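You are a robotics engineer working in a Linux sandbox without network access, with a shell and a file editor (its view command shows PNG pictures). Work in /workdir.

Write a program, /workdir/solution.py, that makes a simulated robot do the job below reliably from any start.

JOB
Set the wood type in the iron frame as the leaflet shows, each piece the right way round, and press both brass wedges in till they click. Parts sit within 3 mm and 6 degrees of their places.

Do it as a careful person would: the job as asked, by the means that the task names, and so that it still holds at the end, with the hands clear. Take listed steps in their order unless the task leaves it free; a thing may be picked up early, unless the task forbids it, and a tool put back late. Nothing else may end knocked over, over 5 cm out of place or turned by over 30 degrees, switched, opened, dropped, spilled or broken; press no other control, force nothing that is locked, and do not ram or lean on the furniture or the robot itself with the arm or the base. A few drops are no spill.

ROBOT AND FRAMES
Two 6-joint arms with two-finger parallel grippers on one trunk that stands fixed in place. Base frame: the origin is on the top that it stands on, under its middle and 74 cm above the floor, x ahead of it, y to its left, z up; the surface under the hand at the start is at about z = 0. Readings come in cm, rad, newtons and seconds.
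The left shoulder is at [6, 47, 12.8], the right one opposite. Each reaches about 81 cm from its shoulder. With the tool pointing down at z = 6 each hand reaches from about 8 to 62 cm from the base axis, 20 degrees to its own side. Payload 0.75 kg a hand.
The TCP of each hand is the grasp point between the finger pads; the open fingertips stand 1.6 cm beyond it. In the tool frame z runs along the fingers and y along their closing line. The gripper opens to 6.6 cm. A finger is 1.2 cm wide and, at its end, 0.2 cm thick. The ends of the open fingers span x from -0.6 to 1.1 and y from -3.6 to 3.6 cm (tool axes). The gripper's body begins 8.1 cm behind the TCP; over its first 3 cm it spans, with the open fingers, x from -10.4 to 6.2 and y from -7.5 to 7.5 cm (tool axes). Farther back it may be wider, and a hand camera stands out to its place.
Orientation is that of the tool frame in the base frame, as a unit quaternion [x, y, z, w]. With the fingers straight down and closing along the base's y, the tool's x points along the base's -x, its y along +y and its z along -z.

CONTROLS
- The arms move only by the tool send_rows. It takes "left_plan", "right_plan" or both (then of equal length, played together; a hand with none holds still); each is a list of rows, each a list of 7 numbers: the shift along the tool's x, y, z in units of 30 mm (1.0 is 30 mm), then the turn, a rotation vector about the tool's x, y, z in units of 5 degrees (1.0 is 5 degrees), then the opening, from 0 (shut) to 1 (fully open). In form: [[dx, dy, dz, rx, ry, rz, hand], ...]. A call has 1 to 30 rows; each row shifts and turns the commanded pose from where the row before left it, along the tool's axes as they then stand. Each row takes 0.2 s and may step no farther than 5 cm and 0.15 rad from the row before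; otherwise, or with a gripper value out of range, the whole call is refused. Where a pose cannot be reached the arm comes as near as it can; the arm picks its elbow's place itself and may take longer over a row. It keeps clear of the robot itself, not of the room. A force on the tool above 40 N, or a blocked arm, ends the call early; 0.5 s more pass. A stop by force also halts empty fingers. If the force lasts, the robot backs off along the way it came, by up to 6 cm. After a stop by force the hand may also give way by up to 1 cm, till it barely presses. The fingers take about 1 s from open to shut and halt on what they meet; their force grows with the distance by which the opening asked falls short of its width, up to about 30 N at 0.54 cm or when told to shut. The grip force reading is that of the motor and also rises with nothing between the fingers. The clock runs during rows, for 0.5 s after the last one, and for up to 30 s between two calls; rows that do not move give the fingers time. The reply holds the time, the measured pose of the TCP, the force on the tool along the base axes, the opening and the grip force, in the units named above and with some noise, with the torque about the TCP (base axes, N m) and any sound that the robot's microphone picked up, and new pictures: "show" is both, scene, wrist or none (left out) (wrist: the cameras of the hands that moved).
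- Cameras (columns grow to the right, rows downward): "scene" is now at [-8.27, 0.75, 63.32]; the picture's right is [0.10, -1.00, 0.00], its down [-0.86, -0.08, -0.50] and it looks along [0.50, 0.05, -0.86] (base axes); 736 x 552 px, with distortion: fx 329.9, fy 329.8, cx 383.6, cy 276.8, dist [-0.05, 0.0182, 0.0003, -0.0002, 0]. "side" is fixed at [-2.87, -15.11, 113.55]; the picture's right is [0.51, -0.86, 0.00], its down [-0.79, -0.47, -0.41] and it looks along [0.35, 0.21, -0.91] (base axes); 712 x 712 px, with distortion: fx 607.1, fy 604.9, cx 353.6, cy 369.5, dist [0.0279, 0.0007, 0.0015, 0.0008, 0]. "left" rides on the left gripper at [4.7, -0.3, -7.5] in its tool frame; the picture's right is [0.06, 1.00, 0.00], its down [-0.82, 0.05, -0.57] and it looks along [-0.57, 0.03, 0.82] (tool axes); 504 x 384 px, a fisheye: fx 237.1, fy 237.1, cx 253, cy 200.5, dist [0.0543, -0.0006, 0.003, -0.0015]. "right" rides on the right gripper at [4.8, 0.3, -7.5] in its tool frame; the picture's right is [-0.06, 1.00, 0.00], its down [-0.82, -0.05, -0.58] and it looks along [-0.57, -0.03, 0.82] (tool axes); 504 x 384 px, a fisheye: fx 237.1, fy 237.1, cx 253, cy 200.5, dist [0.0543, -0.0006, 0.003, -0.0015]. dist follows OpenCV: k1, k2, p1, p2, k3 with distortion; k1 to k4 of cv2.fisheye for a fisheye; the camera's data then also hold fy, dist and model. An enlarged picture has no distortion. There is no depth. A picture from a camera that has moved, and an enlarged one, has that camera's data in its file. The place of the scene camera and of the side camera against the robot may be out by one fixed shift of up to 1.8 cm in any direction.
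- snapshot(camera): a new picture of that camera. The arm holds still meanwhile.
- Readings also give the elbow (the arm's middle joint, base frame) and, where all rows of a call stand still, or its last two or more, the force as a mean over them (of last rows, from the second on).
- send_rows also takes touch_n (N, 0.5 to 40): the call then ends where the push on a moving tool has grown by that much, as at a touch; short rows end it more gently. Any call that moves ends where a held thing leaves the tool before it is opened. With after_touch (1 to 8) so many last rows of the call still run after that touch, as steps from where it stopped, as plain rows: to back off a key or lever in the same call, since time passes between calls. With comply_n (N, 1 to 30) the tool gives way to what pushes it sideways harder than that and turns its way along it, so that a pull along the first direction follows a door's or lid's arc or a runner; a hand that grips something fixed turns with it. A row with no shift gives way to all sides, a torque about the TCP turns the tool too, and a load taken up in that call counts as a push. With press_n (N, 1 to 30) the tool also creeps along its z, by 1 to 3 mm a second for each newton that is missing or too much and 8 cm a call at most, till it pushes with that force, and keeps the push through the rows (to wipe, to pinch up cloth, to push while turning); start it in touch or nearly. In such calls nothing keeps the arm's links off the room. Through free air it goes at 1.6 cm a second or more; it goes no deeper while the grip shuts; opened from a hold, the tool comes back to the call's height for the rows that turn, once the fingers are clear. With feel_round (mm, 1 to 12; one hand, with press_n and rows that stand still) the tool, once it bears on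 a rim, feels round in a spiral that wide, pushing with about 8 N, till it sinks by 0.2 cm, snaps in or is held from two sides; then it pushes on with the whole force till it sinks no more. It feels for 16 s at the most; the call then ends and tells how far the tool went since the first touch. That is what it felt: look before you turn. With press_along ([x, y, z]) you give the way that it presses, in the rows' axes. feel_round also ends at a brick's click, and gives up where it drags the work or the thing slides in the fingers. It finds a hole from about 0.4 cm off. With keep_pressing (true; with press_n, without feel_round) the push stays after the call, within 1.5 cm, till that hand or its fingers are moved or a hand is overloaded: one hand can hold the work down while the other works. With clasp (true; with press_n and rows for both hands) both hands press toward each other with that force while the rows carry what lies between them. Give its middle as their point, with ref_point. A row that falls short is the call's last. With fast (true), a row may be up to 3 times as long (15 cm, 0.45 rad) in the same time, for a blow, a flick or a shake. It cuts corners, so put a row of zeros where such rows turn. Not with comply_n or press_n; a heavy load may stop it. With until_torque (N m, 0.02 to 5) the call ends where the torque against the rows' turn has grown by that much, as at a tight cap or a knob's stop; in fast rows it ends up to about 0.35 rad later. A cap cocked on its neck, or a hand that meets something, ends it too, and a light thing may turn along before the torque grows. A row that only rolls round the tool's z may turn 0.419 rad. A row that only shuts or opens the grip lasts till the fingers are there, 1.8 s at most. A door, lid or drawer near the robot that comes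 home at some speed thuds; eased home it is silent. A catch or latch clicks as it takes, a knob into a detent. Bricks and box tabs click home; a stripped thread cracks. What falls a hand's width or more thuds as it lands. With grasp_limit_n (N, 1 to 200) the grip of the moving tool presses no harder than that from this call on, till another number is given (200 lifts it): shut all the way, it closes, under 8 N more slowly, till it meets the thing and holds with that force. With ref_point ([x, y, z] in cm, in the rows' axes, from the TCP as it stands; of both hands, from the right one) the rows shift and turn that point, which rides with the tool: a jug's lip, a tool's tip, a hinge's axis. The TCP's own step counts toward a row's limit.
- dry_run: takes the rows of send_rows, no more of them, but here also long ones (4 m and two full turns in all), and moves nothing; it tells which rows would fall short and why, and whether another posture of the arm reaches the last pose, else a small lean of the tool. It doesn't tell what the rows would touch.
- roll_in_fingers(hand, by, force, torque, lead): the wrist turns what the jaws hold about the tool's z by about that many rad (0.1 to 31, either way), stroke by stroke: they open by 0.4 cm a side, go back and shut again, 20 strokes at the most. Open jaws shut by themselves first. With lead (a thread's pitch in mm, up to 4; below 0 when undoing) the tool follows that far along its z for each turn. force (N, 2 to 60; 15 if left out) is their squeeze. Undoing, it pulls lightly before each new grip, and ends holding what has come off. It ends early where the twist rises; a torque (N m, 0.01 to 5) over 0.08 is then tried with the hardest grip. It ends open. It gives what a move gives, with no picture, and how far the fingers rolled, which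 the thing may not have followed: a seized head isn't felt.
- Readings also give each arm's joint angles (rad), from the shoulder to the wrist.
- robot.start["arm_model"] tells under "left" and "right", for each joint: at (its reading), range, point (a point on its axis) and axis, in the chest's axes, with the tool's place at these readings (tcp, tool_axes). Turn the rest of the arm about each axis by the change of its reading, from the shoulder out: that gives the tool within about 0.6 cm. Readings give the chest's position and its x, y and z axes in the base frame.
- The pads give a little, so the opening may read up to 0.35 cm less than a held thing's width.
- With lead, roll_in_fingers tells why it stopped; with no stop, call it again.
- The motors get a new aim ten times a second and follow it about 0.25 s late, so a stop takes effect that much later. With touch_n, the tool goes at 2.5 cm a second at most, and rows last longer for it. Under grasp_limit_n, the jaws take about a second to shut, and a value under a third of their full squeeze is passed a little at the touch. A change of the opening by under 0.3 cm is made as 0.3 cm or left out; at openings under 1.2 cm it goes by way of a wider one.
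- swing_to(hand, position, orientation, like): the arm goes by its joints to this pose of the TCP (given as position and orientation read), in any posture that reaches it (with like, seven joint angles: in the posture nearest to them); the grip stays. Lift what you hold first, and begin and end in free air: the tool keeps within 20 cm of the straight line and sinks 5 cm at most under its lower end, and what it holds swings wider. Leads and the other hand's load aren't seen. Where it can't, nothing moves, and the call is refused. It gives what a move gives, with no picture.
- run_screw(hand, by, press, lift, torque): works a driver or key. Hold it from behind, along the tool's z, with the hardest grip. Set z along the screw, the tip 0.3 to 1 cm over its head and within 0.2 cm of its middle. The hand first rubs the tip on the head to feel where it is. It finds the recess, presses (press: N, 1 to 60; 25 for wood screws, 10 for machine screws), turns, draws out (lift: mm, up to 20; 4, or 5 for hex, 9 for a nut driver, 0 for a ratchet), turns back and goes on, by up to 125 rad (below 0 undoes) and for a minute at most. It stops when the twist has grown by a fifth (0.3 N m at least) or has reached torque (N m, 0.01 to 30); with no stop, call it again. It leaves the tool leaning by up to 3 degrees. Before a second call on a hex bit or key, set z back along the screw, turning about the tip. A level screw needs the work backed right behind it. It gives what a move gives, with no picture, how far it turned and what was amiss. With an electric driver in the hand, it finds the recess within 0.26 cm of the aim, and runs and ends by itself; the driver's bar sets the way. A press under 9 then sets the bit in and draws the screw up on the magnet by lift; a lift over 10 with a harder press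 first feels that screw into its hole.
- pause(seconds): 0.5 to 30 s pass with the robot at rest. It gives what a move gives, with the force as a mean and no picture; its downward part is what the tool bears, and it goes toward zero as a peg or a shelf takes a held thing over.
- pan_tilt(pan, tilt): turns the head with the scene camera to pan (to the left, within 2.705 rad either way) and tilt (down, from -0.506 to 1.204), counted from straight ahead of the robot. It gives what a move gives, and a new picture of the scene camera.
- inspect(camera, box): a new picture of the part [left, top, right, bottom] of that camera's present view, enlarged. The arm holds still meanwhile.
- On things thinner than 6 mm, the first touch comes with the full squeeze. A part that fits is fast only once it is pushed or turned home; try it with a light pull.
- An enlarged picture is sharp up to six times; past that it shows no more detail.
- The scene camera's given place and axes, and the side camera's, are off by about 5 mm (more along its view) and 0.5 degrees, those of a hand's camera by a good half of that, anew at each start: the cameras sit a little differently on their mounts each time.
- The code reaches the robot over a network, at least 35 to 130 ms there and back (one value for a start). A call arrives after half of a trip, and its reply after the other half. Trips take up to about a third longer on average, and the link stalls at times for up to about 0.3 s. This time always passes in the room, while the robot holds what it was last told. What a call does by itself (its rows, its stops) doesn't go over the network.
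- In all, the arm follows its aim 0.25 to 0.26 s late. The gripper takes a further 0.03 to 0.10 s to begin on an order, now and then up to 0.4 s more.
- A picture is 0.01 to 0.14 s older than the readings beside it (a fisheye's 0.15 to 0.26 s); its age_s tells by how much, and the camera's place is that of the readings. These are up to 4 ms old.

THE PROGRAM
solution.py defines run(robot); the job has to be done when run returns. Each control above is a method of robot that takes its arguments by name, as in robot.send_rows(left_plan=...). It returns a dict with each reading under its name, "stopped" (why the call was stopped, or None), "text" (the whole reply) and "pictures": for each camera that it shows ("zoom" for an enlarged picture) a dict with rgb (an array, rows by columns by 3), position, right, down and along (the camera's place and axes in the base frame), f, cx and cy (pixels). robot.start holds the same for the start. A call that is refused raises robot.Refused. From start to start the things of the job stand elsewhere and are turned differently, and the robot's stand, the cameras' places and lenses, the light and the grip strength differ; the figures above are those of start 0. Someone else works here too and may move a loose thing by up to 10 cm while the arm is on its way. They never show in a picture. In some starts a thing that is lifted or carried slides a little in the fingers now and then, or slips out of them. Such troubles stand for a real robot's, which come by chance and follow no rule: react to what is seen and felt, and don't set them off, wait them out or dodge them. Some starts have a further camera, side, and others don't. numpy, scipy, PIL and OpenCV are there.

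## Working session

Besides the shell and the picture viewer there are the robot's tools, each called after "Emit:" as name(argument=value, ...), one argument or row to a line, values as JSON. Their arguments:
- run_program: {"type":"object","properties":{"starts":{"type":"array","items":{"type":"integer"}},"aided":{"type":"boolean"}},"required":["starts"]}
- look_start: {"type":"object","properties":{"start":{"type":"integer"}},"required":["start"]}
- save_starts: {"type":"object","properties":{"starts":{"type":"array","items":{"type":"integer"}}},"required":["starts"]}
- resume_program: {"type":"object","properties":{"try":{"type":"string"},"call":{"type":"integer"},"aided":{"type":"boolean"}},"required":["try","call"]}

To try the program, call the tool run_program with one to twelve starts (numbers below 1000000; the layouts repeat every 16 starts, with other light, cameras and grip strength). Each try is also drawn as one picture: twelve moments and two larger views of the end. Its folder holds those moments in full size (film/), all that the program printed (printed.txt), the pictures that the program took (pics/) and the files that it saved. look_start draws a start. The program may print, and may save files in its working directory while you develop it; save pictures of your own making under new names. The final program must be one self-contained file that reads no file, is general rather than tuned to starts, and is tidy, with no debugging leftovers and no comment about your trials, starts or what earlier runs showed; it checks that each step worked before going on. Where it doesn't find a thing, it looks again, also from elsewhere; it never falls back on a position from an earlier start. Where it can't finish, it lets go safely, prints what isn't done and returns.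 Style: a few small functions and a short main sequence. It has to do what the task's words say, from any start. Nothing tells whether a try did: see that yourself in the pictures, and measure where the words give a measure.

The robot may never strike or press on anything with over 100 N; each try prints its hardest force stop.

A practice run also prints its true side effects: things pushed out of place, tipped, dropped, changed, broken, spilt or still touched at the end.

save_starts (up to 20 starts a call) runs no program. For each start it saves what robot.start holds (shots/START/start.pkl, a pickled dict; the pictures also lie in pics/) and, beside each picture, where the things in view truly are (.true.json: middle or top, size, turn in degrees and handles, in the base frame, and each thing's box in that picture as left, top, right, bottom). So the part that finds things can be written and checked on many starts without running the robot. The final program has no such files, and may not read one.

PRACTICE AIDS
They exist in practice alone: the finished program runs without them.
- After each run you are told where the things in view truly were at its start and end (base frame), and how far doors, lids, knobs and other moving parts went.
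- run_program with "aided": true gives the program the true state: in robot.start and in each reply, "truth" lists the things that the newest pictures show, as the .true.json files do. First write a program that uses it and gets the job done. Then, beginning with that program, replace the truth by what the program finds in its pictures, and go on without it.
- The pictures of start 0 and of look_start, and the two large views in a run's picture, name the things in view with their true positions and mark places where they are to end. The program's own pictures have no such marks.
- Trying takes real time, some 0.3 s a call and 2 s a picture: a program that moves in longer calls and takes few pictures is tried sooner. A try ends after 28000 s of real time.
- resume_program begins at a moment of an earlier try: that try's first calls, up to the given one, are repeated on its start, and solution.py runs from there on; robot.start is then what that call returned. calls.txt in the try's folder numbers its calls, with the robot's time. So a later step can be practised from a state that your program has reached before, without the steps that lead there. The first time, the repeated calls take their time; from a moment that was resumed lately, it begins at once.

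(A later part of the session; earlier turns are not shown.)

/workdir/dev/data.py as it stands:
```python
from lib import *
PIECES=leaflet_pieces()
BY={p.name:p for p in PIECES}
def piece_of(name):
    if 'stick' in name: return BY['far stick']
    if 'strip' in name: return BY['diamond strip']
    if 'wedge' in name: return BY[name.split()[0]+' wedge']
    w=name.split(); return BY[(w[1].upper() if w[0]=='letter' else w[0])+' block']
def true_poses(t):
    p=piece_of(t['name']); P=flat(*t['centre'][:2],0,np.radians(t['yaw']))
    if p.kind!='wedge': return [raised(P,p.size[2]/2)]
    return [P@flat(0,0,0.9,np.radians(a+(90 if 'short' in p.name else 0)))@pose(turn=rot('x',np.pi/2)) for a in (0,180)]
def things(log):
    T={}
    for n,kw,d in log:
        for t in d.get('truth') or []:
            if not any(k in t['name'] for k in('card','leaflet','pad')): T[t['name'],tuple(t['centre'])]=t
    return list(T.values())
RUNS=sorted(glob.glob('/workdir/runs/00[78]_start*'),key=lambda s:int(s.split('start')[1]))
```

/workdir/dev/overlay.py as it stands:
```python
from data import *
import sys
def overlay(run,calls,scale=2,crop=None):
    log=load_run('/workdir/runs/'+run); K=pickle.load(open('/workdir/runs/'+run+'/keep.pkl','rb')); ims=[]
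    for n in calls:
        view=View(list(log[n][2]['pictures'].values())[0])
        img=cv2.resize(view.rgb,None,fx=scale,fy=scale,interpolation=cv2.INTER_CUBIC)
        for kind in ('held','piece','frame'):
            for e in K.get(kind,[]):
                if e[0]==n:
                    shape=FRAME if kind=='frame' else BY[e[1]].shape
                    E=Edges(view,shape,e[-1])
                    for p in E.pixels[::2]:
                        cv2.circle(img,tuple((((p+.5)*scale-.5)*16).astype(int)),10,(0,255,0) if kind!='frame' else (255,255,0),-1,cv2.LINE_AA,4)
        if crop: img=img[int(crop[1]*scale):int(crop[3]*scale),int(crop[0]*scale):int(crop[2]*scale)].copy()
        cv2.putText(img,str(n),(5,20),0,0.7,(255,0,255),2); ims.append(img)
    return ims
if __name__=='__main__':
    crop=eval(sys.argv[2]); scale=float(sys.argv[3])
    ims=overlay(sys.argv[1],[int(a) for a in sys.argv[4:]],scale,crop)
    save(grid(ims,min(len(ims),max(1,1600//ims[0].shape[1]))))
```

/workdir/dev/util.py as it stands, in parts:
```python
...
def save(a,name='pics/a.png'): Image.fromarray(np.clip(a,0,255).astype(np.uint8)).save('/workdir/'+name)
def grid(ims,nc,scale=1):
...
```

Emit:
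run_program(
  starts=[9,10,11,12,13,14,15,17],
  aided=true,
)

```text
start 9: the program ran to its end; ended at 115 s after 90 calls; force stops 0; side effects: none; picture: runs/017_start9/film.png
truly, at the start (base frame, cm): star type block middle [46.3, 6.0, 1.2], turned 133.0 degrees; letter s type block middle [23.8, 6.8, 1.2], turned -91.0 degrees; letter k type block middle [47.2, 15.9, 1.2], turned -57.0 degrees; letter n type block middle [16.4, 31.7, 1.2], turned -45.0 degrees; letter a type block middle [33.6, 7.5, 1.2], turned -10.0 degrees; letter h type block middle [17.5, 0.9, 1.2], turned -30.0 degrees; letter t type block middle [21.7, 22.7, 1.2], turned -76.0 degrees; heart type block middle [33.8, 29.0, 1.2], turned 129.0 degrees; diamond border strip middle [39.5, -42.8, 1.2], turned -95.0 degrees; spacing stick middle [30.5, -63.3, 0.7], turned -2.0 degrees; spacing stick middle [18.4, -33.5, 0.7], turned -29.0 degrees; long brass wedge middle [46.0, -37.6, 0.9], turned 108.0 degrees; short brass wedge middle [44.8, -54.0, 0.9], turned -54.0 degrees; type layout card middle [65.7, 7.7, 10.7], turned -96.0 degrees; leaflet middle [61.2, -35.6, 13.3], turned -95.0 degrees
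truly, at the end (base frame, cm): star type block middle [46.3, 6.0, 1.2], turned 133.0 degrees; letter s type block middle [23.8, 6.8, 1.2], turned -91.0 degrees; letter k type block middle [47.2, 15.9, 1.2], turned -57.0 degrees; letter n type block middle [16.4, 31.7, 1.2], turned -45.0 degrees; letter a type block middle [33.6, 7.5, 1.2], turned -10.0 degrees; letter h type block middle [17.5, 0.9, 1.2], turned -30.0 degrees; letter t type block middle [21.7, 22.7, 1.2], turned -76.0 degrees; heart type block middle [33.8, 29.0, 1.2], turned 129.0 degrees; diamond border strip middle [39.5, -42.8, 1.2], turned -95.0 degrees; spacing stick middle [30.5, -63.3, 0.7], turned -2.0 degrees; spacing stick middle [18.4, -33.5, 0.7], turned -29.0 degrees; long brass wedge middle [46.0, -37.6, 0.9], turned 108.0 degrees; short brass wedge middle [44.8, -54.0, 0.9], turned -54.0 degrees; leaflet middle [61.2, -35.6, 13.3], turned -95.0 degrees
Looking again, because the left hand could not make out the frame.
Looking again, because the left hand could not make out the frame.
Looking again, because the left hand could not make out the frame.
Looking again, because the left hand could not make out the frame.
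Not done: the diamond strip is not in its place.
Not done: the far stick is not in its place.
Not done: the near stick is not in its place.
Not done: the star block is not in its place.
Not done: the S block is not in its place.
Not done: the K block is not in its place.
Not done: the N block is not in its place.
Not done: the A block is not in its place.
Not done: the H block is not in its place.
Not done: the T block is not in its place.
Not done: the heart block is not in its place.
Not done: the long wedge is not in its place.
Not done: the short wedge is not in its place.

start 10: the program ran to its end; ended at 699 s after 361 calls; force stops 0; side effects: none; picture: runs/017_start10/film.png
truly, at the start (base frame, cm): star type block middle [40.7, 50.3, 1.2], turned -178.0 degrees; letter s type block middle [25.0, 36.6, 1.2], turned -73.0 degrees; letter k type block middle [46.2, 25.1, 1.2], turned -132.0 degrees; letter n type block middle [30.8, 55.0, 1.2], turned -113.0 degrees; letter a type block middle [12.0, 32.2, 1.2], turned 89.0 degrees; letter h type block middle [14.0, 8.0, 1.2], turned 54.0 degrees; letter t type block middle [27.4, 28.4, 1.2], turned -122.0 degrees; heart type block middle [41.6, 36.5, 1.2], turned 33.0 degrees; diamond border strip middle [27.5, -13.1, 1.2], turned -6.0 degrees; spacing stick middle [38.9, -21.7, 0.7], turned 171.0 degrees; spacing stick middle [26.3, -30.3, 0.7], turned 11.0 degrees; long brass wedge middle [28.2, -38.9, 0.9], turned -132.0 degrees; short brass wedge middle [46.4, -38.0, 0.9], turned 108.0 degrees; type layout card middle [65.6, 30.0, 10.7], turned -93.0 degrees; leaflet middle [64.0, -14.2, 13.3], turned -93.0 degrees
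truly, at the end (base frame, cm): star type block middle [34.7, 14.5, 3.2], turned -90.0 degrees; letter s type block middle [34.6, 12.1, 3.2], turned -90.0 degrees; letter k type block middle [34.5, 9.5, 3.2], turned -90.0 degrees; letter n type block middle [34.5, 6.8, 3.2], turned 90.0 degrees; letter a type block middle [34.6, 3.9, 3.2], turned -90.0 degrees; letter h type block middle [34.6, 1.1, 3.2], turned 90.0 degrees; letter t type block middle [27.4, 28.4, 1.2], turned -122.0 degrees; heart type block middle [41.6, 36.5, 1.2], turned 33.0 degrees; diamond border strip middle [40.0, 5.0, 3.2], turned -90.0 degrees; spacing stick middle [31.3, 5.0, 2.7], turned 90.0 degrees; spacing stick middle [38.3, 5.0, 2.7], turned -90.0 degrees; long brass wedge middle [28.2, -38.9, 0.9], turned -132.0 degrees; short brass wedge middle [46.4, -38.0, 0.9], turned 108.0 degrees
Looking again, because the H block was not seen in its place.
Looking again, because the H block was not found.
Looking again, because the H block was not found.
Looking again, because the H block was not found.
Traceback (most recent call last):
  File "solution.py", line 1726, in run
    try: _main(L)
         ~~~~~^^^
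  File "solution.py", line 1657, in run
    get_ready(bench)
    ~~~~~~~~~^^^^^^^
  File "solution.py", line 1615, in get_ready
    bench.survey()
    ~~~~~~~~~~~~^^
  File "solution.py", line 929, in survey
    self.check_frame()
    ~~~~~~~~~~~~~~~~^^
  File "solution.py", line 920, in check_frame
    others = [(FRAME, fit.pose)] + [(p.shape, inv(camera) @ p.pose) for p in inside if p is not piece]
                                              ~~~~~~~~~~~~^~~~~~~~
ValueError: matmul: Input operand 1 does not have enough dimensions (has 0, gufunc core with signature (n?,k),(k,m?)->(n?,m?) requires 1)

start 11: the program ran to its end; ended at 1185 s after 612 calls; force stops 0; side effects: none; picture: runs/017_start11/film.png
truly, at the start (base frame, cm): star type block middle [47.2, 8.6, 1.2], turned 170.0 degrees; letter s type block middle [27.1, 21.9, 1.2], turned 16.0 degrees; letter k type block middle [14.8, -4.6, 1.2], turned 5.0 degrees; letter n type block middle [14.1, 25.0, 1.2], turned -110.0 degrees; letter a type block middle [24.2, 32.8, 1.2], turned -70.0 degrees; letter h type block middle [45.6, 0.4, 1.2], turned -12.0 degrees; letter t type block middle [40.1, 18.7, 1.2], turned 27.0 degrees; heart type block middle [45.5, 23.9, 1.2], turned 88.0 degrees; diamond border strip middle [40.6, -18.8, 1.2], turned 45.0 degrees; spacing stick middle [9.8, -17.8, 0.7], turned 142.0 degrees; spacing stick middle [34.3, -51.0, 0.7], turned 2.0 degrees; long brass wedge middle [24.2, -39.5, 0.9], turned -94.0 degrees; short brass wedge middle [40.5, -33.7, 0.9], turned 109.0 degrees; leaflet middle [60.5, -20.8, 13.3], turned -91.0 degrees; type layout card middle [61.4, 20.9, 10.7], turned -85.0 degrees
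truly, at the end (base frame, cm): star type block middle [30.1, 9.5, 3.2], turned -90.0 degrees; letter s type block middle [30.1, 7.1, 3.2], turned 90.0 degrees; letter k type block middle [30.1, 4.5, 3.2], turned -90.0 degrees; letter n type block middle [30.1, 1.8, 3.2], turned -90.0 degrees; letter a type block middle [30.1, -1.1, 3.2], turned -90.0 degrees; letter h type block middle [30.1, -3.9, 3.2], turned -90.0 degrees; letter t type block middle [30.1, -6.4, 3.2], turned -90.0 degrees; heart type block middle [30.1, -8.7, 3.2], turned -90.0 degrees; diamond border strip middle [34.9, 0.0, 3.2], turned 90.0 degrees; spacing stick middle [33.3, 0.0, 2.7], turned 90.0 degrees; spacing stick middle [27.0, -0.1, 2.7], turned -90.0 degrees; long brass wedge middle [24.9, 0.0, 3.1], turned 90.0 degrees; short brass wedge middle [30.1, -10.9, 3.1], turned -90.0 degrees
Looking again, because the near stick does not go into the frame.
Looking again, because the near stick is not where it was.
Traceback (most recent call last):
  File "solution.py", line 1726, in run
    try: _main(L)
         ~~~~~^^^
  File "solution.py", line 1658, in run
    set_type(bench)
    ~~~~~~~~^^^^^^^
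  File "solution.py", line 1636, in set_type
    bench.check_frame()
    ~~~~~~~~~~~~~~~~~^^
  File "solution.py", line 920, in check_frame
    others = [(FRAME, fit.pose)] + [(p.shape, inv(camera) @ p.pose) for p in inside if p is not piece]
                                              ~~~~~~~~~~~~^~~~~~~~
ValueError: matmul: Input operand 1 does not have enough dimensions (has 0, gufunc core with signature (n?,k),(k,m?)->(n?,m?) requires 1)

start 12: the program ran to its end; ended at 1220 s after 599 calls; force stops 0; side effects: none; picture: runs/017_start12/film.png
truly, at the start (base frame, cm): star type block middle [27.9, 49.1, 1.2], turned 172.0 degrees; letter s type block middle [42.8, 14.3, 1.2], turned 163.0 degrees; letter k type block middle [44.1, -1.0, 1.2], turned -146.0 degrees; letter n type block middle [15.2, 27.1, 1.2], turned -4.0 degrees; letter a type block middle [36.1, 19.9, 1.2], turned -88.0 degrees; letter h type block middle [40.4, 37.2, 1.2], turned -163.0 degrees; letter t type block middle [18.1, 10.6, 1.2], turned -86.0 degrees; heart type block middle [24.5, 39.3, 1.2], turned -11.0 degrees; diamond border strip middle [30.6, -36.1, 1.2], turned 171.0 degrees; spacing stick middle [21.8, -24.8, 0.7], turned 0.0 degrees; spacing stick middle [23.7, -29.5, 0.7], turned 179.0 degrees; long brass wedge middle [24.1, -44.9, 0.9], turned 93.0 degrees; short brass wedge middle [30.9, -44.1, 0.9], turned 30.0 degrees; type layout card middle [57.0, 26.0, 10.7], turned -99.0 degrees; leaflet middle [60.4, -20.0, 13.3], turned -87.0 degrees
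truly, at the end (base frame, cm): star type block middle [30.2, 9.5, 3.2], turned -90.0 degrees; letter s type block middle [30.1, 7.1, 3.2], turned -90.0 degrees; letter k type block middle [30.1, 4.5, 3.2], turned -90.0 degrees; letter n type block middle [30.1, 1.8, 3.2], turned -90.0 degrees; letter a type block middle [30.1, -1.1, 3.2], turned -90.0 degrees; letter h type block middle [30.1, -3.9, 3.2], turned 90.0 degrees; letter t type block middle [30.1, -6.4, 3.2], turned -90.0 degrees; heart type block middle [30.1, -8.7, 3.2], turned -90.0 degrees; diamond border strip middle [35.0, 0.0, 3.2], turned -90.0 degrees; spacing stick middle [33.3, 0.0, 2.7], turned -90.0 degrees; spacing stick middle [27.0, 0.0, 2.7], turned -90.0 degrees; long brass wedge middle [24.9, 0.0, 3.1], turned 90.0 degrees; short brass wedge middle [30.1, -10.9, 3.1], turned -90.0 degrees
Looking again, because the right arm was stopped: stopped in row 8 (right hand): the held thing left the tool; the commanded pose is now the measured one.
The type is set, and both wedges have clicked.

start 13: the program ran to its end; ended at 1101 s after 516 calls; force stops 0; side effects: none; picture: runs/017_start13/film.png
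truly, at the start (base frame, cm): star type block middle [18.0, 12.2, 1.2], turned 102.0 degrees; letter s type block middle [13.2, 30.3, 1.2], turned 135.0 degrees; letter k type block middle [43.8, -11.0, 1.2], turned -11.0 degrees; letter n type block middle [33.7, 18.9, 1.2], turned -18.0 degrees; letter a type block middle [40.2, 48.0, 1.2], turned 140.0 degrees; letter h type block middle [16.8, -9.2, 1.2], turned 154.0 degrees; letter t type block middle [23.3, 23.3, 1.2], turned 147.0 degrees; heart type block middle [43.4, -1.0, 1.2], turned 10.0 degrees; diamond border strip middle [34.8, -20.5, 1.2], turned 4.0 degrees; spacing stick middle [28.2, -27.4, 0.7], turned -14.0 degrees; spacing stick middle [35.2, -41.8, 0.7], turned -15.0 degrees; long brass wedge middle [10.9, -32.6, 0.9], turned -18.0 degrees; short brass wedge middle [31.4, -34.9, 0.9], turned 106.0 degrees; leaflet middle [58.3, -19.8, 13.3], turned -89.0 degrees; type layout card middle [57.5, 26.1, 10.7], turned -85.0 degrees
truly, at the end (base frame, cm): star type block middle [30.0, 9.5, 3.2], turned -90.0 degrees; letter s type block middle [30.1, 7.1, 3.2], turned 90.0 degrees; letter k type block middle [30.1, 4.5, 3.2], turned -90.0 degrees; letter n type block middle [30.1, 1.8, 3.2], turned -90.0 degrees; letter a type block middle [30.1, -1.1, 3.2], turned -90.0 degrees; letter h type block middle [30.1, -3.9, 3.2], turned 90.0 degrees; letter t type block middle [30.1, -6.4, 3.2], turned -90.0 degrees; heart type block middle [30.1, -8.7, 3.2], turned -90.0 degrees; diamond border strip middle [35.0, 0.0, 3.2], turned -90.0 degrees; spacing stick middle [33.3, 0.0, 2.7], turned -90.0 degrees; spacing stick middle [26.9, 0.0, 2.7], turned 90.0 degrees; long brass wedge middle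 [24.9, 0.0, 3.1], turned 90.0 degrees; short brass wedge middle [30.1, -10.9, 3.1], turned -91.0 degrees; type layout card middle [57.5, 26.1, 10.7], turned -85.0 degrees
Looking again, because the right hand met something on its way down.
The type is set, and both wedges have clicked.

start 14: the program ran to its end; ended at 760 s after 392 calls; force stops 0; side effects: none; picture: runs/017_start14/film.png
truly, at the start (base frame, cm): star type block middle [31.7, 10.8, 1.2], turned -139.0 degrees; letter s type block middle [26.5, 19.4, 1.2], turned -134.0 degrees; letter k type block middle [15.6, 0.5, 1.2], turned 17.0 degrees; letter n type block middle [36.5, 21.1, 1.2], turned 164.0 degrees; letter a type block middle [32.6, 35.6, 1.2], turned 47.0 degrees; letter h type block middle [45.5, -0.5, 1.2], turned 149.0 degrees; letter t type block middle [19.7, 28.8, 1.2], turned 151.0 degrees; heart type block middle [15.6, 35.7, 1.2], turned -132.0 degrees; diamond border strip middle [13.3, -26.1, 1.2], turned 3.0 degrees; spacing stick middle [28.5, -34.0, 0.7], turned 2.0 degrees; spacing stick middle [38.4, -54.8, 0.7], turned 104.0 degrees; long brass wedge middle [19.3, -41.9, 0.9], turned 119.0 degrees; short brass wedge middle [29.7, -52.2, 0.9], turned 15.0 degrees; leaflet middle [56.6, -28.7, 13.3], turned -89.0 degrees; type layout card middle [60.5, 13.3, 10.7], turned -87.0 degrees
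truly, at the end (base frame, cm): star type block middle [29.5, -0.5, 3.2], turned -90.0 degrees; letter s type block middle [29.5, -2.9, 3.2], turned -90.0 degrees; letter k type block middle [29.5, -5.5, 3.2], turned -90.0 degrees; letter n type block middle [29.5, -8.2, 3.2], turned -90.0 degrees; letter a type block middle [29.5, -11.1, 3.2], turned -90.0 degrees; letter h type block middle [29.5, -14.3, 3.2], turned 90.0 degrees; letter t type block middle [19.7, 28.8, 1.2], turned 151.0 degrees; heart type block middle [15.6, 35.7, 1.2], turned -132.0 degrees; diamond border strip middle [34.9, -10.0, 3.2], turned -90.0 degrees; spacing stick middle [26.1, -10.0, 2.7], turned 90.0 degrees; spacing stick middle [33.3, -10.0, 2.7], turned 90.0 degrees; long brass wedge middle [19.3, -41.9, 0.9], turned 119.0 degrees; short brass wedge middle [29.7, -52.2, 0.9], turned 15.0 degrees; leaflet middle [56.6, -28.7, 13.3], turned -89.0 degrees
Looking again, because the H block was not seen in its place.
Looking again, because the H block was not found.
Looking again, because the H block was not found.
Looking again, because the H block was not found.
Looking again, because the H block was not found.
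Not done: the H block is not in its place.
Not done: the T block is not in its place.
Not done: the heart block is not in its place.
Not done: the long wedge is not in its place.
Not done: the short wedge is not in its place.

start 15: the program ran to its end; ended at 1192 s after 570 calls; force stops 0; side effects: none; picture: runs/017_start15/film.png
truly, at the start (base frame, cm): star type block middle [33.3, 44.3, 1.2], turned -105.0 degrees; letter s type block middle [30.7, 26.1, 1.2], turned 161.0 degrees; letter k type block middle [39.4, 23.9, 1.2], turned 143.0 degrees; letter n type block middle [37.8, 33.5, 1.2], turned 126.0 degrees; letter a type block middle [45.4, 14.6, 1.2], turned -94.0 degrees; letter h type block middle [46.7, -1.5, 1.2], turned -96.0 degrees; letter t type block middle [16.3, 34.4, 1.2], turned 135.0 degrees; heart type block middle [34.3, 14.5, 1.2], turned 122.0 degrees; diamond border strip middle [18.6, -27.9, 1.2], turned -76.0 degrees; spacing stick middle [40.5, -32.8, 0.7], turned -1.0 degrees; spacing stick middle [36.2, -41.5, 0.7], turned -3.0 degrees; long brass wedge middle [30.6, -54.2, 0.9], turned -14.0 degrees; short brass wedge middle [38.0, -47.0, 0.9], turned -56.0 degrees; leaflet middle [65.1, -23.4, 13.3], turned -89.0 degrees; type layout card middle [64.4, 21.7, 10.7], turned -85.0 degrees
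truly, at the end (base frame, cm): star type block middle [35.1, 4.5, 3.2], turned -90.0 degrees; letter s type block middle [35.1, 2.1, 3.2], turned -90.0 degrees; letter k type block middle [35.1, -0.5, 3.2], turned -90.0 degrees; letter n type block middle [35.1, -3.2, 3.2], turned 90.0 degrees; letter a type block middle [35.1, -6.1, 3.2], turned -90.0 degrees; letter h type block middle [35.1, -8.9, 3.2], turned 90.0 degrees; letter t type block middle [35.1, -11.4, 3.2], turned -90.0 degrees; heart type block middle [35.1, -13.7, 3.2], turned -90.0 degrees; diamond border strip middle [39.9, -5.0, 3.2], turned -90.0 degrees; spacing stick middle [31.9, -5.0, 2.7], turned 90.0 degrees; spacing stick middle [38.3, -5.0, 2.7], turned 90.0 degrees; long brass wedge middle [29.9, -5.0, 3.1], turned 90.0 degrees; short brass wedge middle [35.1, -15.9, 3.1], turned -90.0 degrees
Looking again, because the far stick was not seen in its place.
The type is set, and both wedges have clicked.

start 17: the program ran to its end; ended at 1222 s after 565 calls; force stops 0; side effects: none; picture: runs/017_start17/film.png
truly, at the start (base frame, cm): star type block middle [9.0, 0.5, 1.2], turned 55.0 degrees; letter s type block middle [26.4, 29.6, 1.2], turned -109.0 degrees; letter k type block middle [29.0, 13.5, 1.2], turned -26.0 degrees; letter n type block middle [20.8, 20.5, 1.2], turned -155.0 degrees; letter a type block middle [42.4, 18.4, 1.2], turned 113.0 degrees; letter h type block middle [39.5, 12.1, 1.2], turned -68.0 degrees; letter t type block middle [34.4, 24.2, 1.2], turned -18.0 degrees; heart type block middle [31.0, 35.6, 1.2], turned -136.0 degrees; diamond border strip middle [9.9, -24.7, 1.2], turned 160.0 degrees; spacing stick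 middle [34.9, -39.8, 0.7], turned 2.0 degrees; spacing stick middle [34.1, -47.1, 0.7], turned 162.0 degrees; long brass wedge middle [26.7, -63.0, 0.9], turned -98.0 degrees; short brass wedge middle [28.9, -56.1, 0.9], turned -171.0 degrees; type layout card middle [56.8, 18.1, 10.7], turned -93.0 degrees; leaflet middle [58.8, -30.1, 13.3], turned -95.0 degrees; ink pad middle [56.4, -66.0, 0.8], turned -82.0 degrees
truly, at the end (base frame, cm): star type block middle [30.1, -0.5, 3.2], turned -90.0 degrees; letter s type block middle [30.1, -2.9, 3.2], turned -90.0 degrees; letter k type block middle [30.1, -5.5, 3.2], turned -90.0 degrees; letter n type block middle [30.1, -8.2, 3.2], turned -90.0 degrees; letter a type block middle [30.1, -11.1, 3.2], turned -90.0 degrees; letter h type block middle [30.1, -13.9, 3.2], turned -90.0 degrees; letter t type block middle [30.1, -16.4, 3.2], turned -90.0 degrees; heart type block middle [30.0, -18.7, 3.2], turned -90.0 degrees; diamond border strip middle [34.9, -10.0, 3.2], turned 90.0 degrees; spacing stick middle [26.9, -10.0, 2.7], turned 90.0 degrees; spacing stick middle [33.3, -10.0, 2.7], turned -90.0 degrees; long brass wedge middle [24.9, -10.0, 3.1], turned 90.0 degrees; short brass wedge middle [30.1, -20.9, 3.1], turned -90.0 degrees; leaflet middle [58.8, -30.1, 13.3], turned -95.0 degrees
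Looking again, because the left arm has no free way.
The type is set, and both wedges have clicked.
```

```bash
cd /workdir && grep -v -e match -e route -e settle -e merits runs/017_start9/trace.txt | head -40 | cut -c1-190; echo; for s in 10 14; do grep -v -e match -e route -e settle runs/017_start$s/trace.txt | grep -m1 -B14 -A26 TROUBLE | cut -c1-170; echo; done; tail -22 runs/017_start11/trace.txt | cut -c1-170
```

```text
[6 16] scene 0.00 0.93
[7 18] scene 0.00 0.92
[20 24] scene 0.60 0.92
[21 26] scene -0.60 0.93
[25 35] fingers left 0.93 [ 0.21 -0.1  -0.02  0.   -0.   -0.  ]
[26 35] frame left 0.95 439 [-0.83 -0.05  0.09 -0.67 -1.09 -2.29]
[26 35] frame left 0.95 423 [ 0.01 -0.04  0.01 -0.18 -0.84  0.11]
[26 35] TROUBLE the left hand could not make out the frame
[28 43] scene 0.00 0.93
[41 49] scene 0.60 0.90
[42 51] scene -0.60 0.93
[46 59] fingers left 0.94 [ 0.   -0.   -0.01  0.   -0.   -0.  ]
[47 59] frame left 0.92 385 [ 0.07  0.05 -0.09  0.25 -0.72  0.05]
[47 59] frame left 0.92 385 [ 0.   -0.   -0.    0.02 -0.08 -0.02]
[47 59] TROUBLE the left hand could not make out the frame
[49 67] scene 0.00 0.94
[62 73] scene 0.60 0.93
[63 75] scene -0.60 0.93
[67 83] fingers left 0.91 [ 0.   -0.   -0.01  0.   -0.   -0.  ]
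[68 83] frame left 0.94 394 [ 0.02  0.01 -0.    0.   -0.18  0.05]
[68 83] frame left 0.94 394 [ 0.   -0.   -0.    0.01 -0.08 -0.02]
[68 83] TROUBLE the left hand could not make out the frame
[70 92] scene 0.00 0.94
[83 97] scene 0.60 0.92
[84 100] scene -0.60 0.92
[88 108] fingers left 0.95 [ 0. -0.  0.  0. -0. -0.]
[89 108] frame left 0.93 391 [-0.03 -0.01 -0.02  0.03 -0.14 -0.02]
[89 108] frame left 0.93 390 [ 0.   -0.   -0.    0.01 -0.08 -0.03]
[89 108] TROUBLE the left hand could not make out the frame
[90 114] cpu 18.11

[292 616] piece H block 0.93 264 [14.97  6.48  1.21] [0.09 0.07 0.06]
[296 621] piece H block 0.94 239 [14.98  6.46  1.31] [ 0.   -0.02  0.1 ]
[299 625] gripped H block 4.08 4.20 [ 0.08 -0.05 -0.13  0.41  0.26  0.16]
[302 632] held H block 0.79 112 [ 0.01 -0.01  0.14 -0.07 -0.27  0.21]
[306 636]    slip? 0.68 100 0.27 33
[306 636] held H block 0.68 100 [ 0.01 -0.01  0.13 -0.08 -0.48  0.22]
[306 636] frame left 0.93 143 [ 0.   -0.05  0.02  0.45  0.15 -0.08]
[310 642] touch [ 0.06 -0.15  0.26] [ 0.53 -0.07 -0.12] aim [0.6 0.  0. ] [ 0.4 -2.1  3.1] 1.06
[310 642]    TRUE letter h type block [34.6, 0.4, 3.2] 90.00 tilt 1 true-believed [-1.48 -0.99 -0.08]
[311 643] touch [-0.07 -0.01 -0.44] [-0.2  -0.11 -0.  ] aim [-0.25  0.    0.  ] [  8.9 -13.5  -1.5] 1.11
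[311 643]    TRUE letter h type block [34.5, 1.2, 3.4] 89.00 tilt 1 true-believed [-1.55 -1.05  0.  ]
[314 646] piece H block 0.61 98 [35.85 -0.75  3.8 ] [ 0.31 -0.39  0.65]
[314 646] in frame H block [  0.19  -0.22   0.65  -0.     0.   178.51]
[314 646]    TRUE letter h type block [34.6, 1.1, 3.2] 90.00 tilt 0 true-believed [-1.84 -1.26 -0.6 ]
[314 646] TROUBLE the H block was not seen in its place
[318 664] scene 0 0.90
[319 664] check 0.72 369
[319 664]    check diamond strip 0.98 570 [-0.06  0.02 -0.02 -0.   -0.   -0.04]
[319 664]    check far stick 0.73 186 [-0.04  0.05 -0.02 -0.   -0.   -0.07]
[319 664]    check near stick 0.78 186 [  -0.04   -0.66   -0.01    0.      0.   -178.65]
[319 664]       merits star block 0.86 0.46
[319 664]    check star block 0.88 118 [ 0.04 -0.45  0.05 -0.    0.   -0.01]
[319 664]    check S block 0.93 155 [  0.04  -0.6    0.1    0.     0.   178.78]
[319 664]       merits K block 0.54 0.31
[319 664]    check K block 0.62 120 [ 0.11 -0.64  0.03 -0.    0.   -0.06]
[319 664]    check N block 0.70 160 [ 0.07 -0.73  0.08 -0.    0.    0.21]
[319 664]       merits A block 0.74 0.31
[319 664]    check A block 0.84 163 [-0.05 -0.51 -0.05 -0.   -0.   -0.23]
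[320 666] scene 0.00 0.90
[321 666]       merits long wedge 0.88 0.54
[322 666]       merits short wedge 0.86 0.45
[324 666]       merits heart block 0.84 0.67
[325 666]       merits T block 0.94 0.76
[327 669] scene 0.60 0.90
[329 672] scene -0.60 0.92
[331 672] TROUBLE the H block was not found
[332 675] scene 0 0.85
[333 675] check 0.74 379
[333 675]    check diamond strip 0.97 568 [-0.07  0.03 -0.03 -0.   -0.   -0.04]
[333 675]    check far stick 0.51 22 [-0.07  0.05 -0.03 -0.   -0.   -0.  ]
[333 675]    check near stick 0.73 160 [  -0.04   -0.66   -0.02    0.      0.   -178.62]

[308 647] piece H block 0.92 259 [47.09  0.63  1.13] [-0.   -0.02 -0.04]
[311 651] gripped H block 4.08 4.20 [ 0.03 -0.    0.04 -0.21  0.01 -0.18]
[317 678]    slip? 0.64 126 0.22 33
[317 678] held H block 0.64 126 [ 0.06 -0.01 -0.01 -0.02 -1.76 -0.02]
[322 684]    slip? 0.67 135 0.29 44
[322 684] held H block 0.67 135 [ 0.04 -0.01 -0.01 -0.02 -0.38 -0.1 ]
[322 684] frame left 0.99 209 [-0.01 -0.05  0.03 -0.12  0.02  0.23]
[329 693] touch [-0.08 -0.25 -0.42] [ 0.58 -0.23 -0.2 ] aim [ 0.6 -0.   0. ] [-0.2 -0.2  3.5] 1.04
[329 693]    TRUE letter h type block [29.4, -14.6, 3.2] 90.00 tilt 0 true-believed [ 0.94 -1.76 -0.  ]
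[330 694] touch [-0.1   0.57 -0.05] [-0.18 -0.01  0.27] aim [-0.25 -0.    0.  ] [  8.1 -16.5  -2.9] 1.10
[330 694]    TRUE letter h type block [29.7, -13.8, 3.6] 90.00 tilt 1 true-believed [ 0.9  -1.68 -0.07]
[333 698] piece H block 0.09 23 [ 30.93 -13.23   3.28] [-0.44 -0.35  0.13]
[333 698] in frame H block [ -0.18  -0.43   0.    -0.    -0.   179.02]
[333 698]    TRUE letter h type block [29.5, -14.3, 3.2] 90.00 tilt 0 true-believed [ 1.4  -1.89  0.05]
[333 698] TROUBLE the H block was not seen in its place
[337 718] scene 0 0.87
[338 718] check 0.79 406
[338 718]    check diamond strip 0.93 557 [-0.01  0.01 -0.02 -0.    0.    0.07]
[338 718]    check far stick 0.95 195 [-0.05 -0.02 -0.01 -0.    0.    0.02]
[338 718]    check near stick 0.61 159 [ -0.09  -0.77  -0.     0.     0.   178.33]
[338 718]       merits star block 0.79 0.41
[338 718]    check star block 0.89 111 [ 0.05 -0.61 -0.01 -0.    0.   -0.12]
[338 718]    check S block 0.93 164 [  0.04  -0.72   0.14   0.    -0.   179.05]
[338 718]       merits K block 0.74 0.39
[338 718]    check K block 0.84 169 [ 0.04 -0.5  -0.11  0.   -0.   -0.14]
[338 718]    check N block 0.87 198 [-0.   -0.63  0.02  0.   -0.   -0.17]
[338 718]       merits A block 0.78 0.30
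[338 718]    check A block 0.89 148 [-0.   -0.61  0.01 -0.   -0.   -0.17]
[338 718]    check H block 0.30 64 [ -0.23  -0.56  -0.     0.    -0.   178.85]
[339 720] scene 0.00 0.87
[340 720]       merits long wedge 0.94 0.45
[341 720]       merits short wedge 0.82 0.38
[342 720]       merits T block 0.88 0.67
[343 720]       merits heart block 0.78 0.53
[346 723] scene 0.60 0.90
[348 726] scene -0.60 0.93
[350 726] TROUBLE the H block was not found
[351 729] scene 0 0.90
[352 729] check 0.80 412
[352 729]    check diamond strip 0.93 557 [-0.01  0.02 -0.03 -0.    0.    0.07]
[352 729]    check far stick 0.57 163 [-0.04 -0.08 -0.01  0.    0.    0.93]

[592 1136] touch [ 0.61 -0.28  0.78] [-0.07  0.24  0.74] aim [0.   0.71 0.74] [-10.9  -6.3   4.1] 1.98
[592 1136]    TRUE short brass wedge [30.3, -10.9, 4.2] -90.00 tilt 18 true-believed [-0.07 -2.07 -0.24]
[594 1147] touch [ 0.06 -0.62  0.11] [-0.07 -0.    0.22] aim [-0.    0.3   0.25] [ 5.3  6.  -4. ] 2.16
[594 1147]    TRUE short brass wedge [30.1, -10.9, 3.7] -90.00 tilt 1 true-believed [-0.08 -2.03 -0.22]
[595 1148] touch [-0.11 -0.1   0.19] [-0.04 -0.02 -0.1 ] aim [ 0.   0.1 -0.1] [0.1 0.6 2.7] 2.17
[595 1148]    TRUE short brass wedge [30.1, -10.9, 3.4] -90.00 tilt 1 true-believed [-0.1  -2.01 -0.2 ]
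[598 1152] piece short wedge 0.76 45 [ 32.14 -10.96   3.1 ] [0.03 0.05 0.  ]
[598 1152] in frame short wedge [   0.      0.09    0.      0.      0.   -179.01]
[598 1152]    TRUE short brass wedge [30.1, -10.9, 3.2] -90.00 tilt 0 true-believed [-0.05 -2.04  0.1 ]
[598 1152] route right 0 43
[601 1162] frame right 0.47 43 [-0.06  0.08 -0.03 -0.1   0.33  0.14]
[602 1164] settle right [-0.1   0.05  0.07] [ 0.   -3.93  3.88  4.31 -3.74  0.  ]
[603 1165] settle right [ 0.01 -0.05 -0.08] [ 0.    0.    0.   -1.96  0.    0.  ]
[604 1168] press 6 [10.8  -0.17  2.29] [0.1 0.1 8.2] ['']
[605 1171] press 14 [10.82 -0.21  2.19] [-0.7 -1.2 17.7] ['', 'snap']
[606 1172]    TRUE short brass wedge [30.1, -10.9, 3.1] -90.00 tilt 0 true-believed [-0.05 -2.04 -0.  ]
[608 1174] route right 0 41
[611 1184] scene 0 0.89
[612 1184] check 0.76 370
[612 1184]    check diamond strip 0.95 558 [ 0.    0.02 -0.03 -0.   -0.   -0.01]
[612 1184]    check far stick 0.28 34 [-0.04 -0.15 -0.01  0.    0.   -5.34]
[612 1184] cpu 35.01
```

```bash
cd /workdir/dev && python - <<'E'
from overlay import *
a=overlay('017_start10',[314],1.5)+overlay('017_start14',[333],1.5)
b=overlay('017_start14',[338],1.0)+overlay('017_start11',[612],1.0)
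save(grid(a+b,2))
E
```

```text
(no output)
```

View /workdir/pics/a.png

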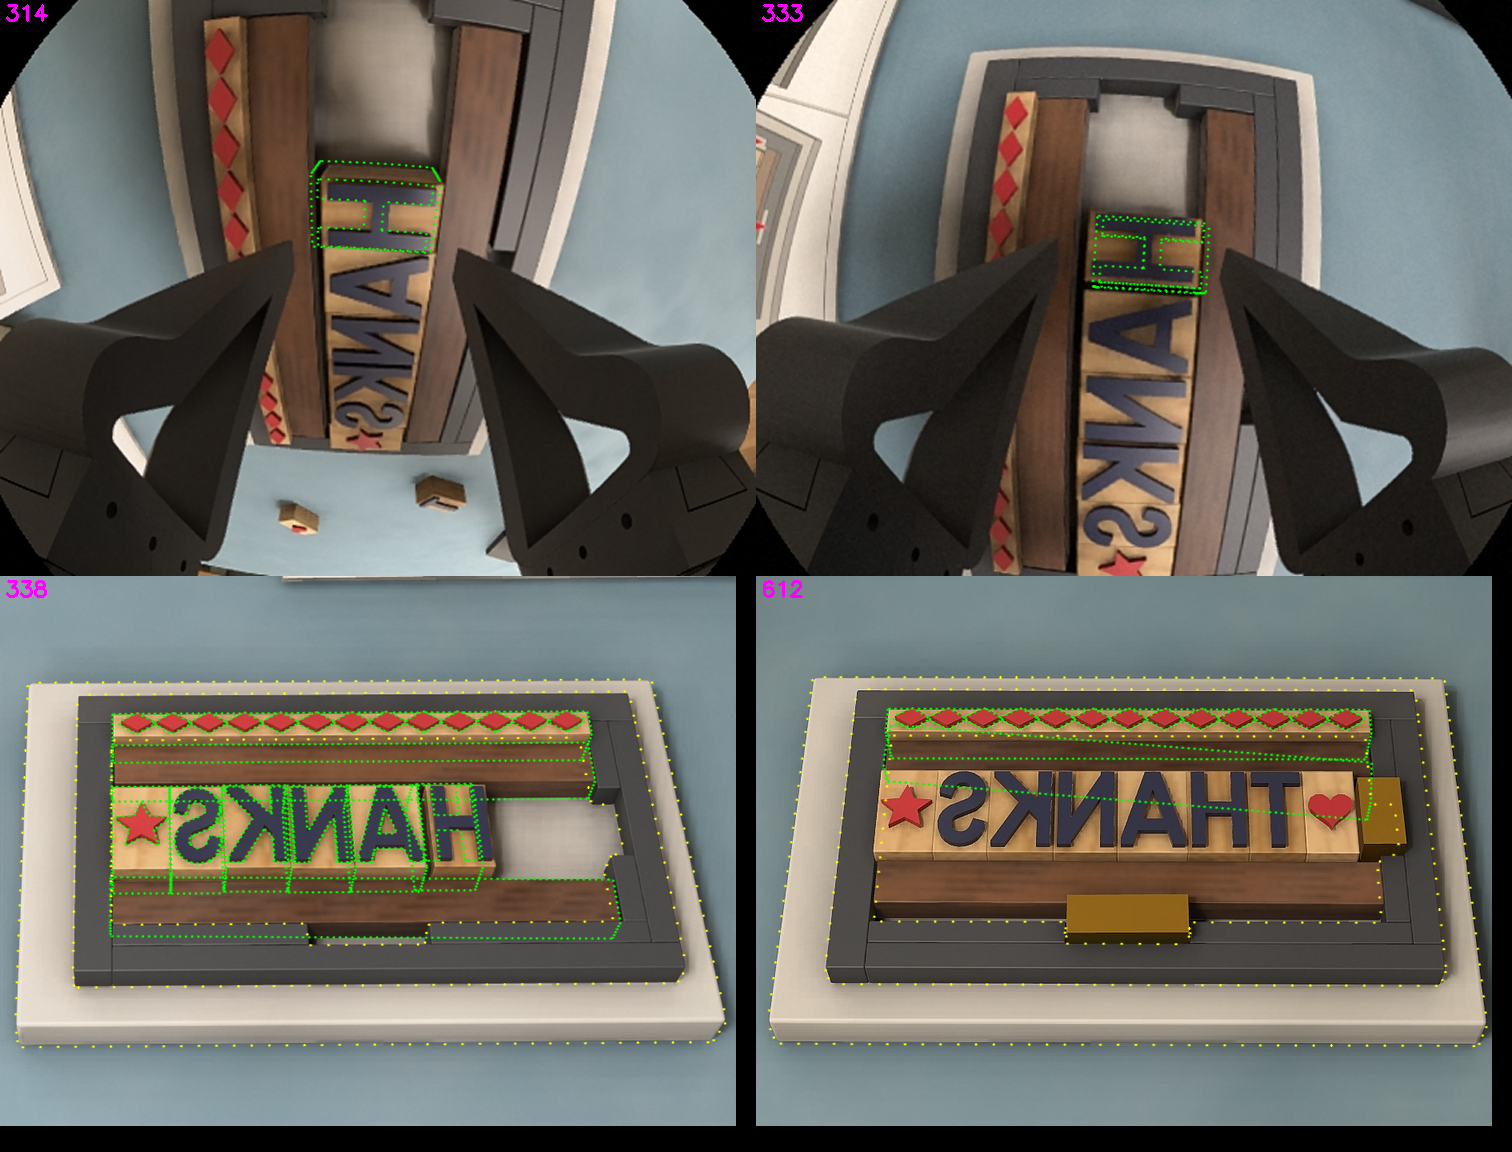

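```bash
cd /workdir && grep -v -e match -e route -e settle runs/017_start11/trace.txt | grep -m1 -B62 TROUBLE | cut -c1-170 | grep -v TRUE; grep -v -e match -e route -e settle -e check -e merits runs/017_start11/trace.txt | grep -m1 -A16 TROUBLE | cut -c1-170
```

```text
[122 262] piece far stick 0.87 242 [33.81 -0.09  2.7 ] [0.1  0.08 0.  ]
[122 262] in frame far stick [ -0.09  -1.5    0.     0.     0.   178.99]
[124 264] frame right 0.83 123 [ 0.03 -0.15 -0.04  0.37  0.03 -0.01]
[128 272] pushed [-0.16  1.64  0.79] [0.  1.9 0.7] [ -7.  -11.3   0.2] 0.26
[130 276] MOVE near stick right final 0.01 3.70 0.00 0.00
[134 293] piece near stick 0.96 267 [ 35.45 -51.26   0.69] [-0.62  0.1   0.  ]
[136 297] piece near stick 0.88 236 [ 35.21 -51.2    0.69] [-0.25  0.05  0.  ]
[138 300] gripped near stick 1.99 2.10 [ 0.02 -0.05 -0.02  0.03  0.16 -0.01]
[142 311]    slip? 0.58 123 0.73 159
[142 311] held near stick 0.73 159 [ 0.01  0.04 -0.02 -0.05  3.69 -0.51]
[148 318]    slip? 0.64 146 0.64 146
[148 318] held near stick 0.64 146 [-0.    0.02 -0.01 -0.    0.36 -0.08]
[148 318] frame right 0.78 135 [-0.04 -0.05 -0.01  0.49  0.28 -0.03]
[151 322] touch [ 0.   -0.7  -0.19] [1.26 1.07 1.47] aim [1.43 1.   1.15] [ 2.4  4.7 16.6] 1.22
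[152 324]    wall? 1.00 0.46 [ -5.4 -16.7  -1.2]
[153 327] touch [-0.11  0.26  0.04] [-0.11  1.29  0.75] aim [-0.45  1.    0.4 ] [2.4 3.5 3.9] 1.31
[154 328] touch [-0.57 -0.72  0.12] [-0.1   1.29  0.75] aim [-0.   1.   0.2] [6.3 8.6 3. ] 1.33
[155 330] touch [-0.53 -0.76 -0.67] [-0.08  0.28  0.77] aim [ 0.   -0.2   0.15] [ 7.  10.1  2.5] 1.36
[156 331] touch [-0.45 -1.   -0.66] [-0.08  0.26  0.76] aim [ 0.   -0.1  -0.05] [ 0.4 -5.7 15.3] 1.37
[159 335]    slip? 0.69 152 0.81 176
[159 335] held near stick 0.81 176 [ 0.01 -0.01 -0.09 -0.04  4.21 -0.34]
[161 338] held near stick 0.78 174 [-0.    0.01 -0.01 -0.    0.18  0.01]
[161 338] frame right 0.83 111 [-0.07 -0.06 -0.05  0.43  0.15 -0.04]
[163 341] touch [ 0.52 -0.4  -0.36] [-1.61  1.03  1.49] aim [-1.43  1.    1.15] [ 0.2  0.  15. ] 1.44
[164 343]    wall? 1.00 0.25 [ 4.4 11.   1.2]
[165 344]    wall? 1.50 0.22 [4.1 9.2 0.2]
[166 345]    wall? 2.00 0.55 [ 6.7 15.8 -2.4]
[167 349] touch [ 0.12 -0.15  0.84] [0.03 0.59 0.67] aim [0.45 1.   0.4 ] [-4.8 -8.7  5. ] 1.42
[168 350] touch [-0.29 -0.08  0.9 ] [-0.05  0.8   0.64] aim [-0.   1.   0.2] [-11.2 -19.8  13. ] 1.42
[169 351] touch [-0.14 -0.91 -0.69] [-0.06  0.19  0.65] aim [ 0.   -0.2   0.15] [6.4 8.6 1.4] 1.45
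[170 352] touch [-0.56 -0.69 -0.63] [-0.06  0.18  0.63] aim [ 0.   -0.1  -0.05] [-0.5 -4.5 14.4] 1.45
[173 356]    slip? 0.64 145 0.68 156
[173 356] held near stick 0.64 145 [-0.   -0.02 -0.01  0.01  0.88  0.41]
[179 363]    slip? 0.65 157 0.39 83
[179 363] held near stick 0.65 157 [-0.02  0.04 -0.03 -0.03  4.17  0.15]
[179 363] frame right 0.86 121 [-0.09 -0.03 -0.03  0.34  0.16 -0.06]
[181 367] touch [-0.22 -0.28 -0.18] [1.45 1.11 1.39] aim [1.43 1.   1.15] [-1.2 -3.   8.2] 1.45
[182 369]    wall? 1.00 -0.02 [-3.5 -9.6  3.6]
[183 370]    wall? 1.50 0.02 [ -4.1 -11.2   0.5]
[184 370]    wall? 2.00 0.54 [ -5.9 -16.2   0.5]
[185 375] touch [-0.26  0.43  0.03] [-0.11  1.25  0.62] aim [-0.45  1.    0.4 ] [4.  4.2 2.3] 1.48
[186 376] touch [-0.61 -0.8  -0.07] [-0.06  1.19  0.61] aim [-0.   1.   0.2] [ 6.  10.7  0.8] 1.51
[187 377] touch [-0.43 -0.82 -0.2 ] [-0.05  0.08  0.64] aim [ 0.   -0.2   0.15] [ 7.  10.9  0.9] 1.53
[188 378] touch [-0.34 -0.74 -0.35] [-0.1   0.06  0.63] aim [ 0.   -0.1  -0.05] [ -3.7 -10.6   7.5] 1.53
[188 378] TROUBLE the near stick does not go into the frame
[188 378] TROUBLE the near stick does not go into the frame
[193 392]    slip? 0.65 157 0.76 184
[193 392] held near stick 0.76 184 [ 0.03 -0.02 -0.08 -0.05  4.26  0.13]
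[202 422] scene 0 0.89
[204 424] scene 0.00 0.90
[215 424] MOVE near stick right final 0.07 3.70 0.00 0.00
[218 437] piece near stick 0.95 272 [ 23.92 -19.93   0.7 ] [-0.31  0.06  0.  ]
[223 443] piece near stick 0.03 8 [ 23.89 -20.27   0.7 ] [-0.03 -0.34 -0.  ]
[223 443] TROUBLE the near stick is not where it was
[227 457] scene 0 0.89
[229 459] scene 0.00 0.89
[240 459] MOVE near stick right final 0.06 3.70 0.00 0.00
[243 471] piece near stick 0.96 269 [ 21.85 -28.88   0.7 ] [-0.4  0.   0. ]
[247 477] piece near stick 0.71 193 [ 21.79 -28.79   0.71] [-0.05  0.09  0.01]
[249 480] gripped near stick 1.99 2.10 [ 0.02 -0.02  0.04  0.38  0.11 -0.08]
[253 492] held near stick 0.72 157 [ 0.    0.    0.02 -0.01  1.82 -0.11]
[257 496]    slip? 0.70 160 0.70 161
```

```bash
cd /workdir && for s in 12 13 15 17; do echo == $s; grep -v -e match -e route runs/017_start$s/trace.txt | grep -m1 -B9 TROUBLE | cut -c1-170; done; python dev/slips.py 016 017
```

```text
== 12
[99 222] in frame diamond strip [ 0.01 -0.28 -0.04  0.    0.    0.39]
[99 222]    TRUE diamond border strip [34.6, 0.0, 3.2] -90.00 tilt 0 true-believed [-1.17 -0.89  0.09]
[99 222] MOVE far stick right final 0.12 3.70 0.00 0.00
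[102 230] piece far stick 0.91 258 [ 23.79 -30.72   0.7 ] [-0.5  -0.02  0.  ]
[103 234] settle right [ 0.11 -0.09  0.14] [-3.57 -2.05 -3.85 -3.37  7.69  1.2 ]
[104 235] settle right [0.02 0.   0.04] [ 0.    0.    0.   -2.61  0.    0.  ]
[105 235] piece far stick 0.80 222 [ 23.69 -30.64   0.7 ] [-0.1   0.08  0.  ]
[106 236] settle right [ 0.08 -0.01  0.03] [-5.84  0.69 -2.18  5.03  1.65 -7.62]
[107 238] gripped far stick 1.98 2.10 [ 0.08  0.01  0.03  0.13 -0.16 -0.1 ]
[108 240] TROUBLE the right arm was stopped: stopped in row 8 (right hand): the held thing left the tool; the commanded pose is now the measured one
== 13
[216 486] held K block 0.75 120 [-0.08  0.02  0.04 -0.06  0.99 -0.12]
[217 488] settle right [ 0.1  -0.01 -0.26] [-2.61  1.53  5.72  2.59 -7.38  1.13]
[218 489] settle right [-0.04  0.12  0.2 ] [  0.     4.98 -16.53   1.37   9.32   0.  ]
[219 490] settle right [0.1  0.04 0.55] [ 0.    0.    0.   -4.19 10.73  0.  ]
[220 491] settle right [0.07 0.08 0.4 ] [  0.     0.06 -13.7   -2.32   7.91   0.  ]
[222 492]    slip? 0.65 107 0.13 24
[222 492] held K block 0.65 107 [-0.07  0.02  0.04 -0.06  0.84 -0.14]
[222 492] frame right 0.98 167 [-0.08 -0.02 -0.09  0.26 -0.06 -0.07]
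[223 493] settle right [ 0.01 -0.03  0.05] [0. 0. 0. 0. 0. 0.]
[224 494] TROUBLE the right hand met something on its way down
== 15
[124 274] touch [ 0.18  0.05 -0.29] [-0.04  0.2   0.44] aim [0.  0.  0.2] [ 8.6  9.9 -0.2] 1.15
[124 274]    TRUE spacing stick [36.7, -5.0, 3.1] 90.00 tilt 2 true-believed [-0.71  0.04 -0.04]
[125 274] touch [0.19 0.22 0.09] [-0.04  0.09  0.46] aim [0.   0.   0.15] [ 8.2 10.2 -0.6] 1.16
[125 274]    TRUE spacing stick [36.6, -5.0, 3.1] 91.00 tilt 2 true-believed [-0.72  0.04 -0.06]
[126 275] touch [0.03 0.22 0.06] [-0.08  0.03  0.11] aim [ 0.    0.   -0.05] [-0.1 -0.9  6. ] 1.17
[126 275]    TRUE spacing stick [36.5, -5.0, 2.7] 91.00 tilt 0 true-believed [-0.68  0.01 -0.11]
[129 279] piece far stick 0.33 95 [36.57 -5.86  2.7 ] [ 0.08 -0.18  0.  ]
[129 279] in frame far stick [-0.08 -1.67  0.    0.    0.    0.06]
[129 279]    TRUE spacing stick [36.5, -5.0, 2.7] 91.00 tilt 0 true-believed [-0.68  0.01  0.  ]
[129 279] TROUBLE the far stick was not seen in its place
== 17
[388 808] MOVE heart block left final 5.57 5.80 33.00 33.00
[391 818]       merits heart block 0.88 0.61
[391 818] piece heart block 0.91 183 [31.15 34.58  1.21] [0.19 0.19 0.06]
[393 828] settle left [ 0.17 -0.03  0.04] [ 0.   -0.21 -1.57 -4.7  -2.92  8.87]
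[394 829] settle left [ 0.03 -0.05 -0.01] [ 0.    0.    0.    0.   -6.28  5.26]
[395 829] piece heart block 0.95 210 [31.25 34.58  1.31] [ 0.1  -0.01  0.1 ]
[396 831] settle left [ 0.11 -0.02 -0.04] [ 0.    1.83 -1.14 -1.92 -3.84 -1.44]
[397 832] settle left [-0.07 -0.03 -0.14] [ 0.    0.    0.    0.   -5.79  0.  ]
[398 833] gripped heart block 4.08 4.20 [ 0.01 -0.03 -0.16 -0.06 -0.22 -0.18]
[399 836] TROUBLE the left arm has no free way
s/016_start5 105 STOP stopped in row 10 (right hand): the held thing left the tool; the commanded pose is now the measured one
s/016_start6 482 STOP stopped in row 9 (right hand): the held thing left the tool; the commanded pose is now the measured one
s/016_start6 590 right short brass wedge slid [ 0.27 -0.24 -0.18] tip z 5.4
s/016_start6 591 right short brass wedge slid [ 0.26 -0.13 -0.13] tip z 5.2
/017_start12 108 STOP stopped in row 8 (right hand): the held thing left the tool; the commanded pose is now the measured one
/017_start12 500 right long brass wedge slid [-0.11  0.29 -0.09] tip z 3.7
/017_start12 565 right short brass wedge slid [ 0.37 -0.16  0.15] tip z 4.7
/017_start14 313 left letter h type block slid [-0.58 -0.41  0.15] tip z 9.0
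/017_start14 316 left letter h type block slid [-0.28  0.18  0.02] tip z 8.6
/017_start15 552 right short brass wedge slid [-0.36  0.27  0.2 ] tip z 3.8
/017_start17 497 right long brass wedge slid [ 0.33 -0.07 -0.04] tip z 4.5
```

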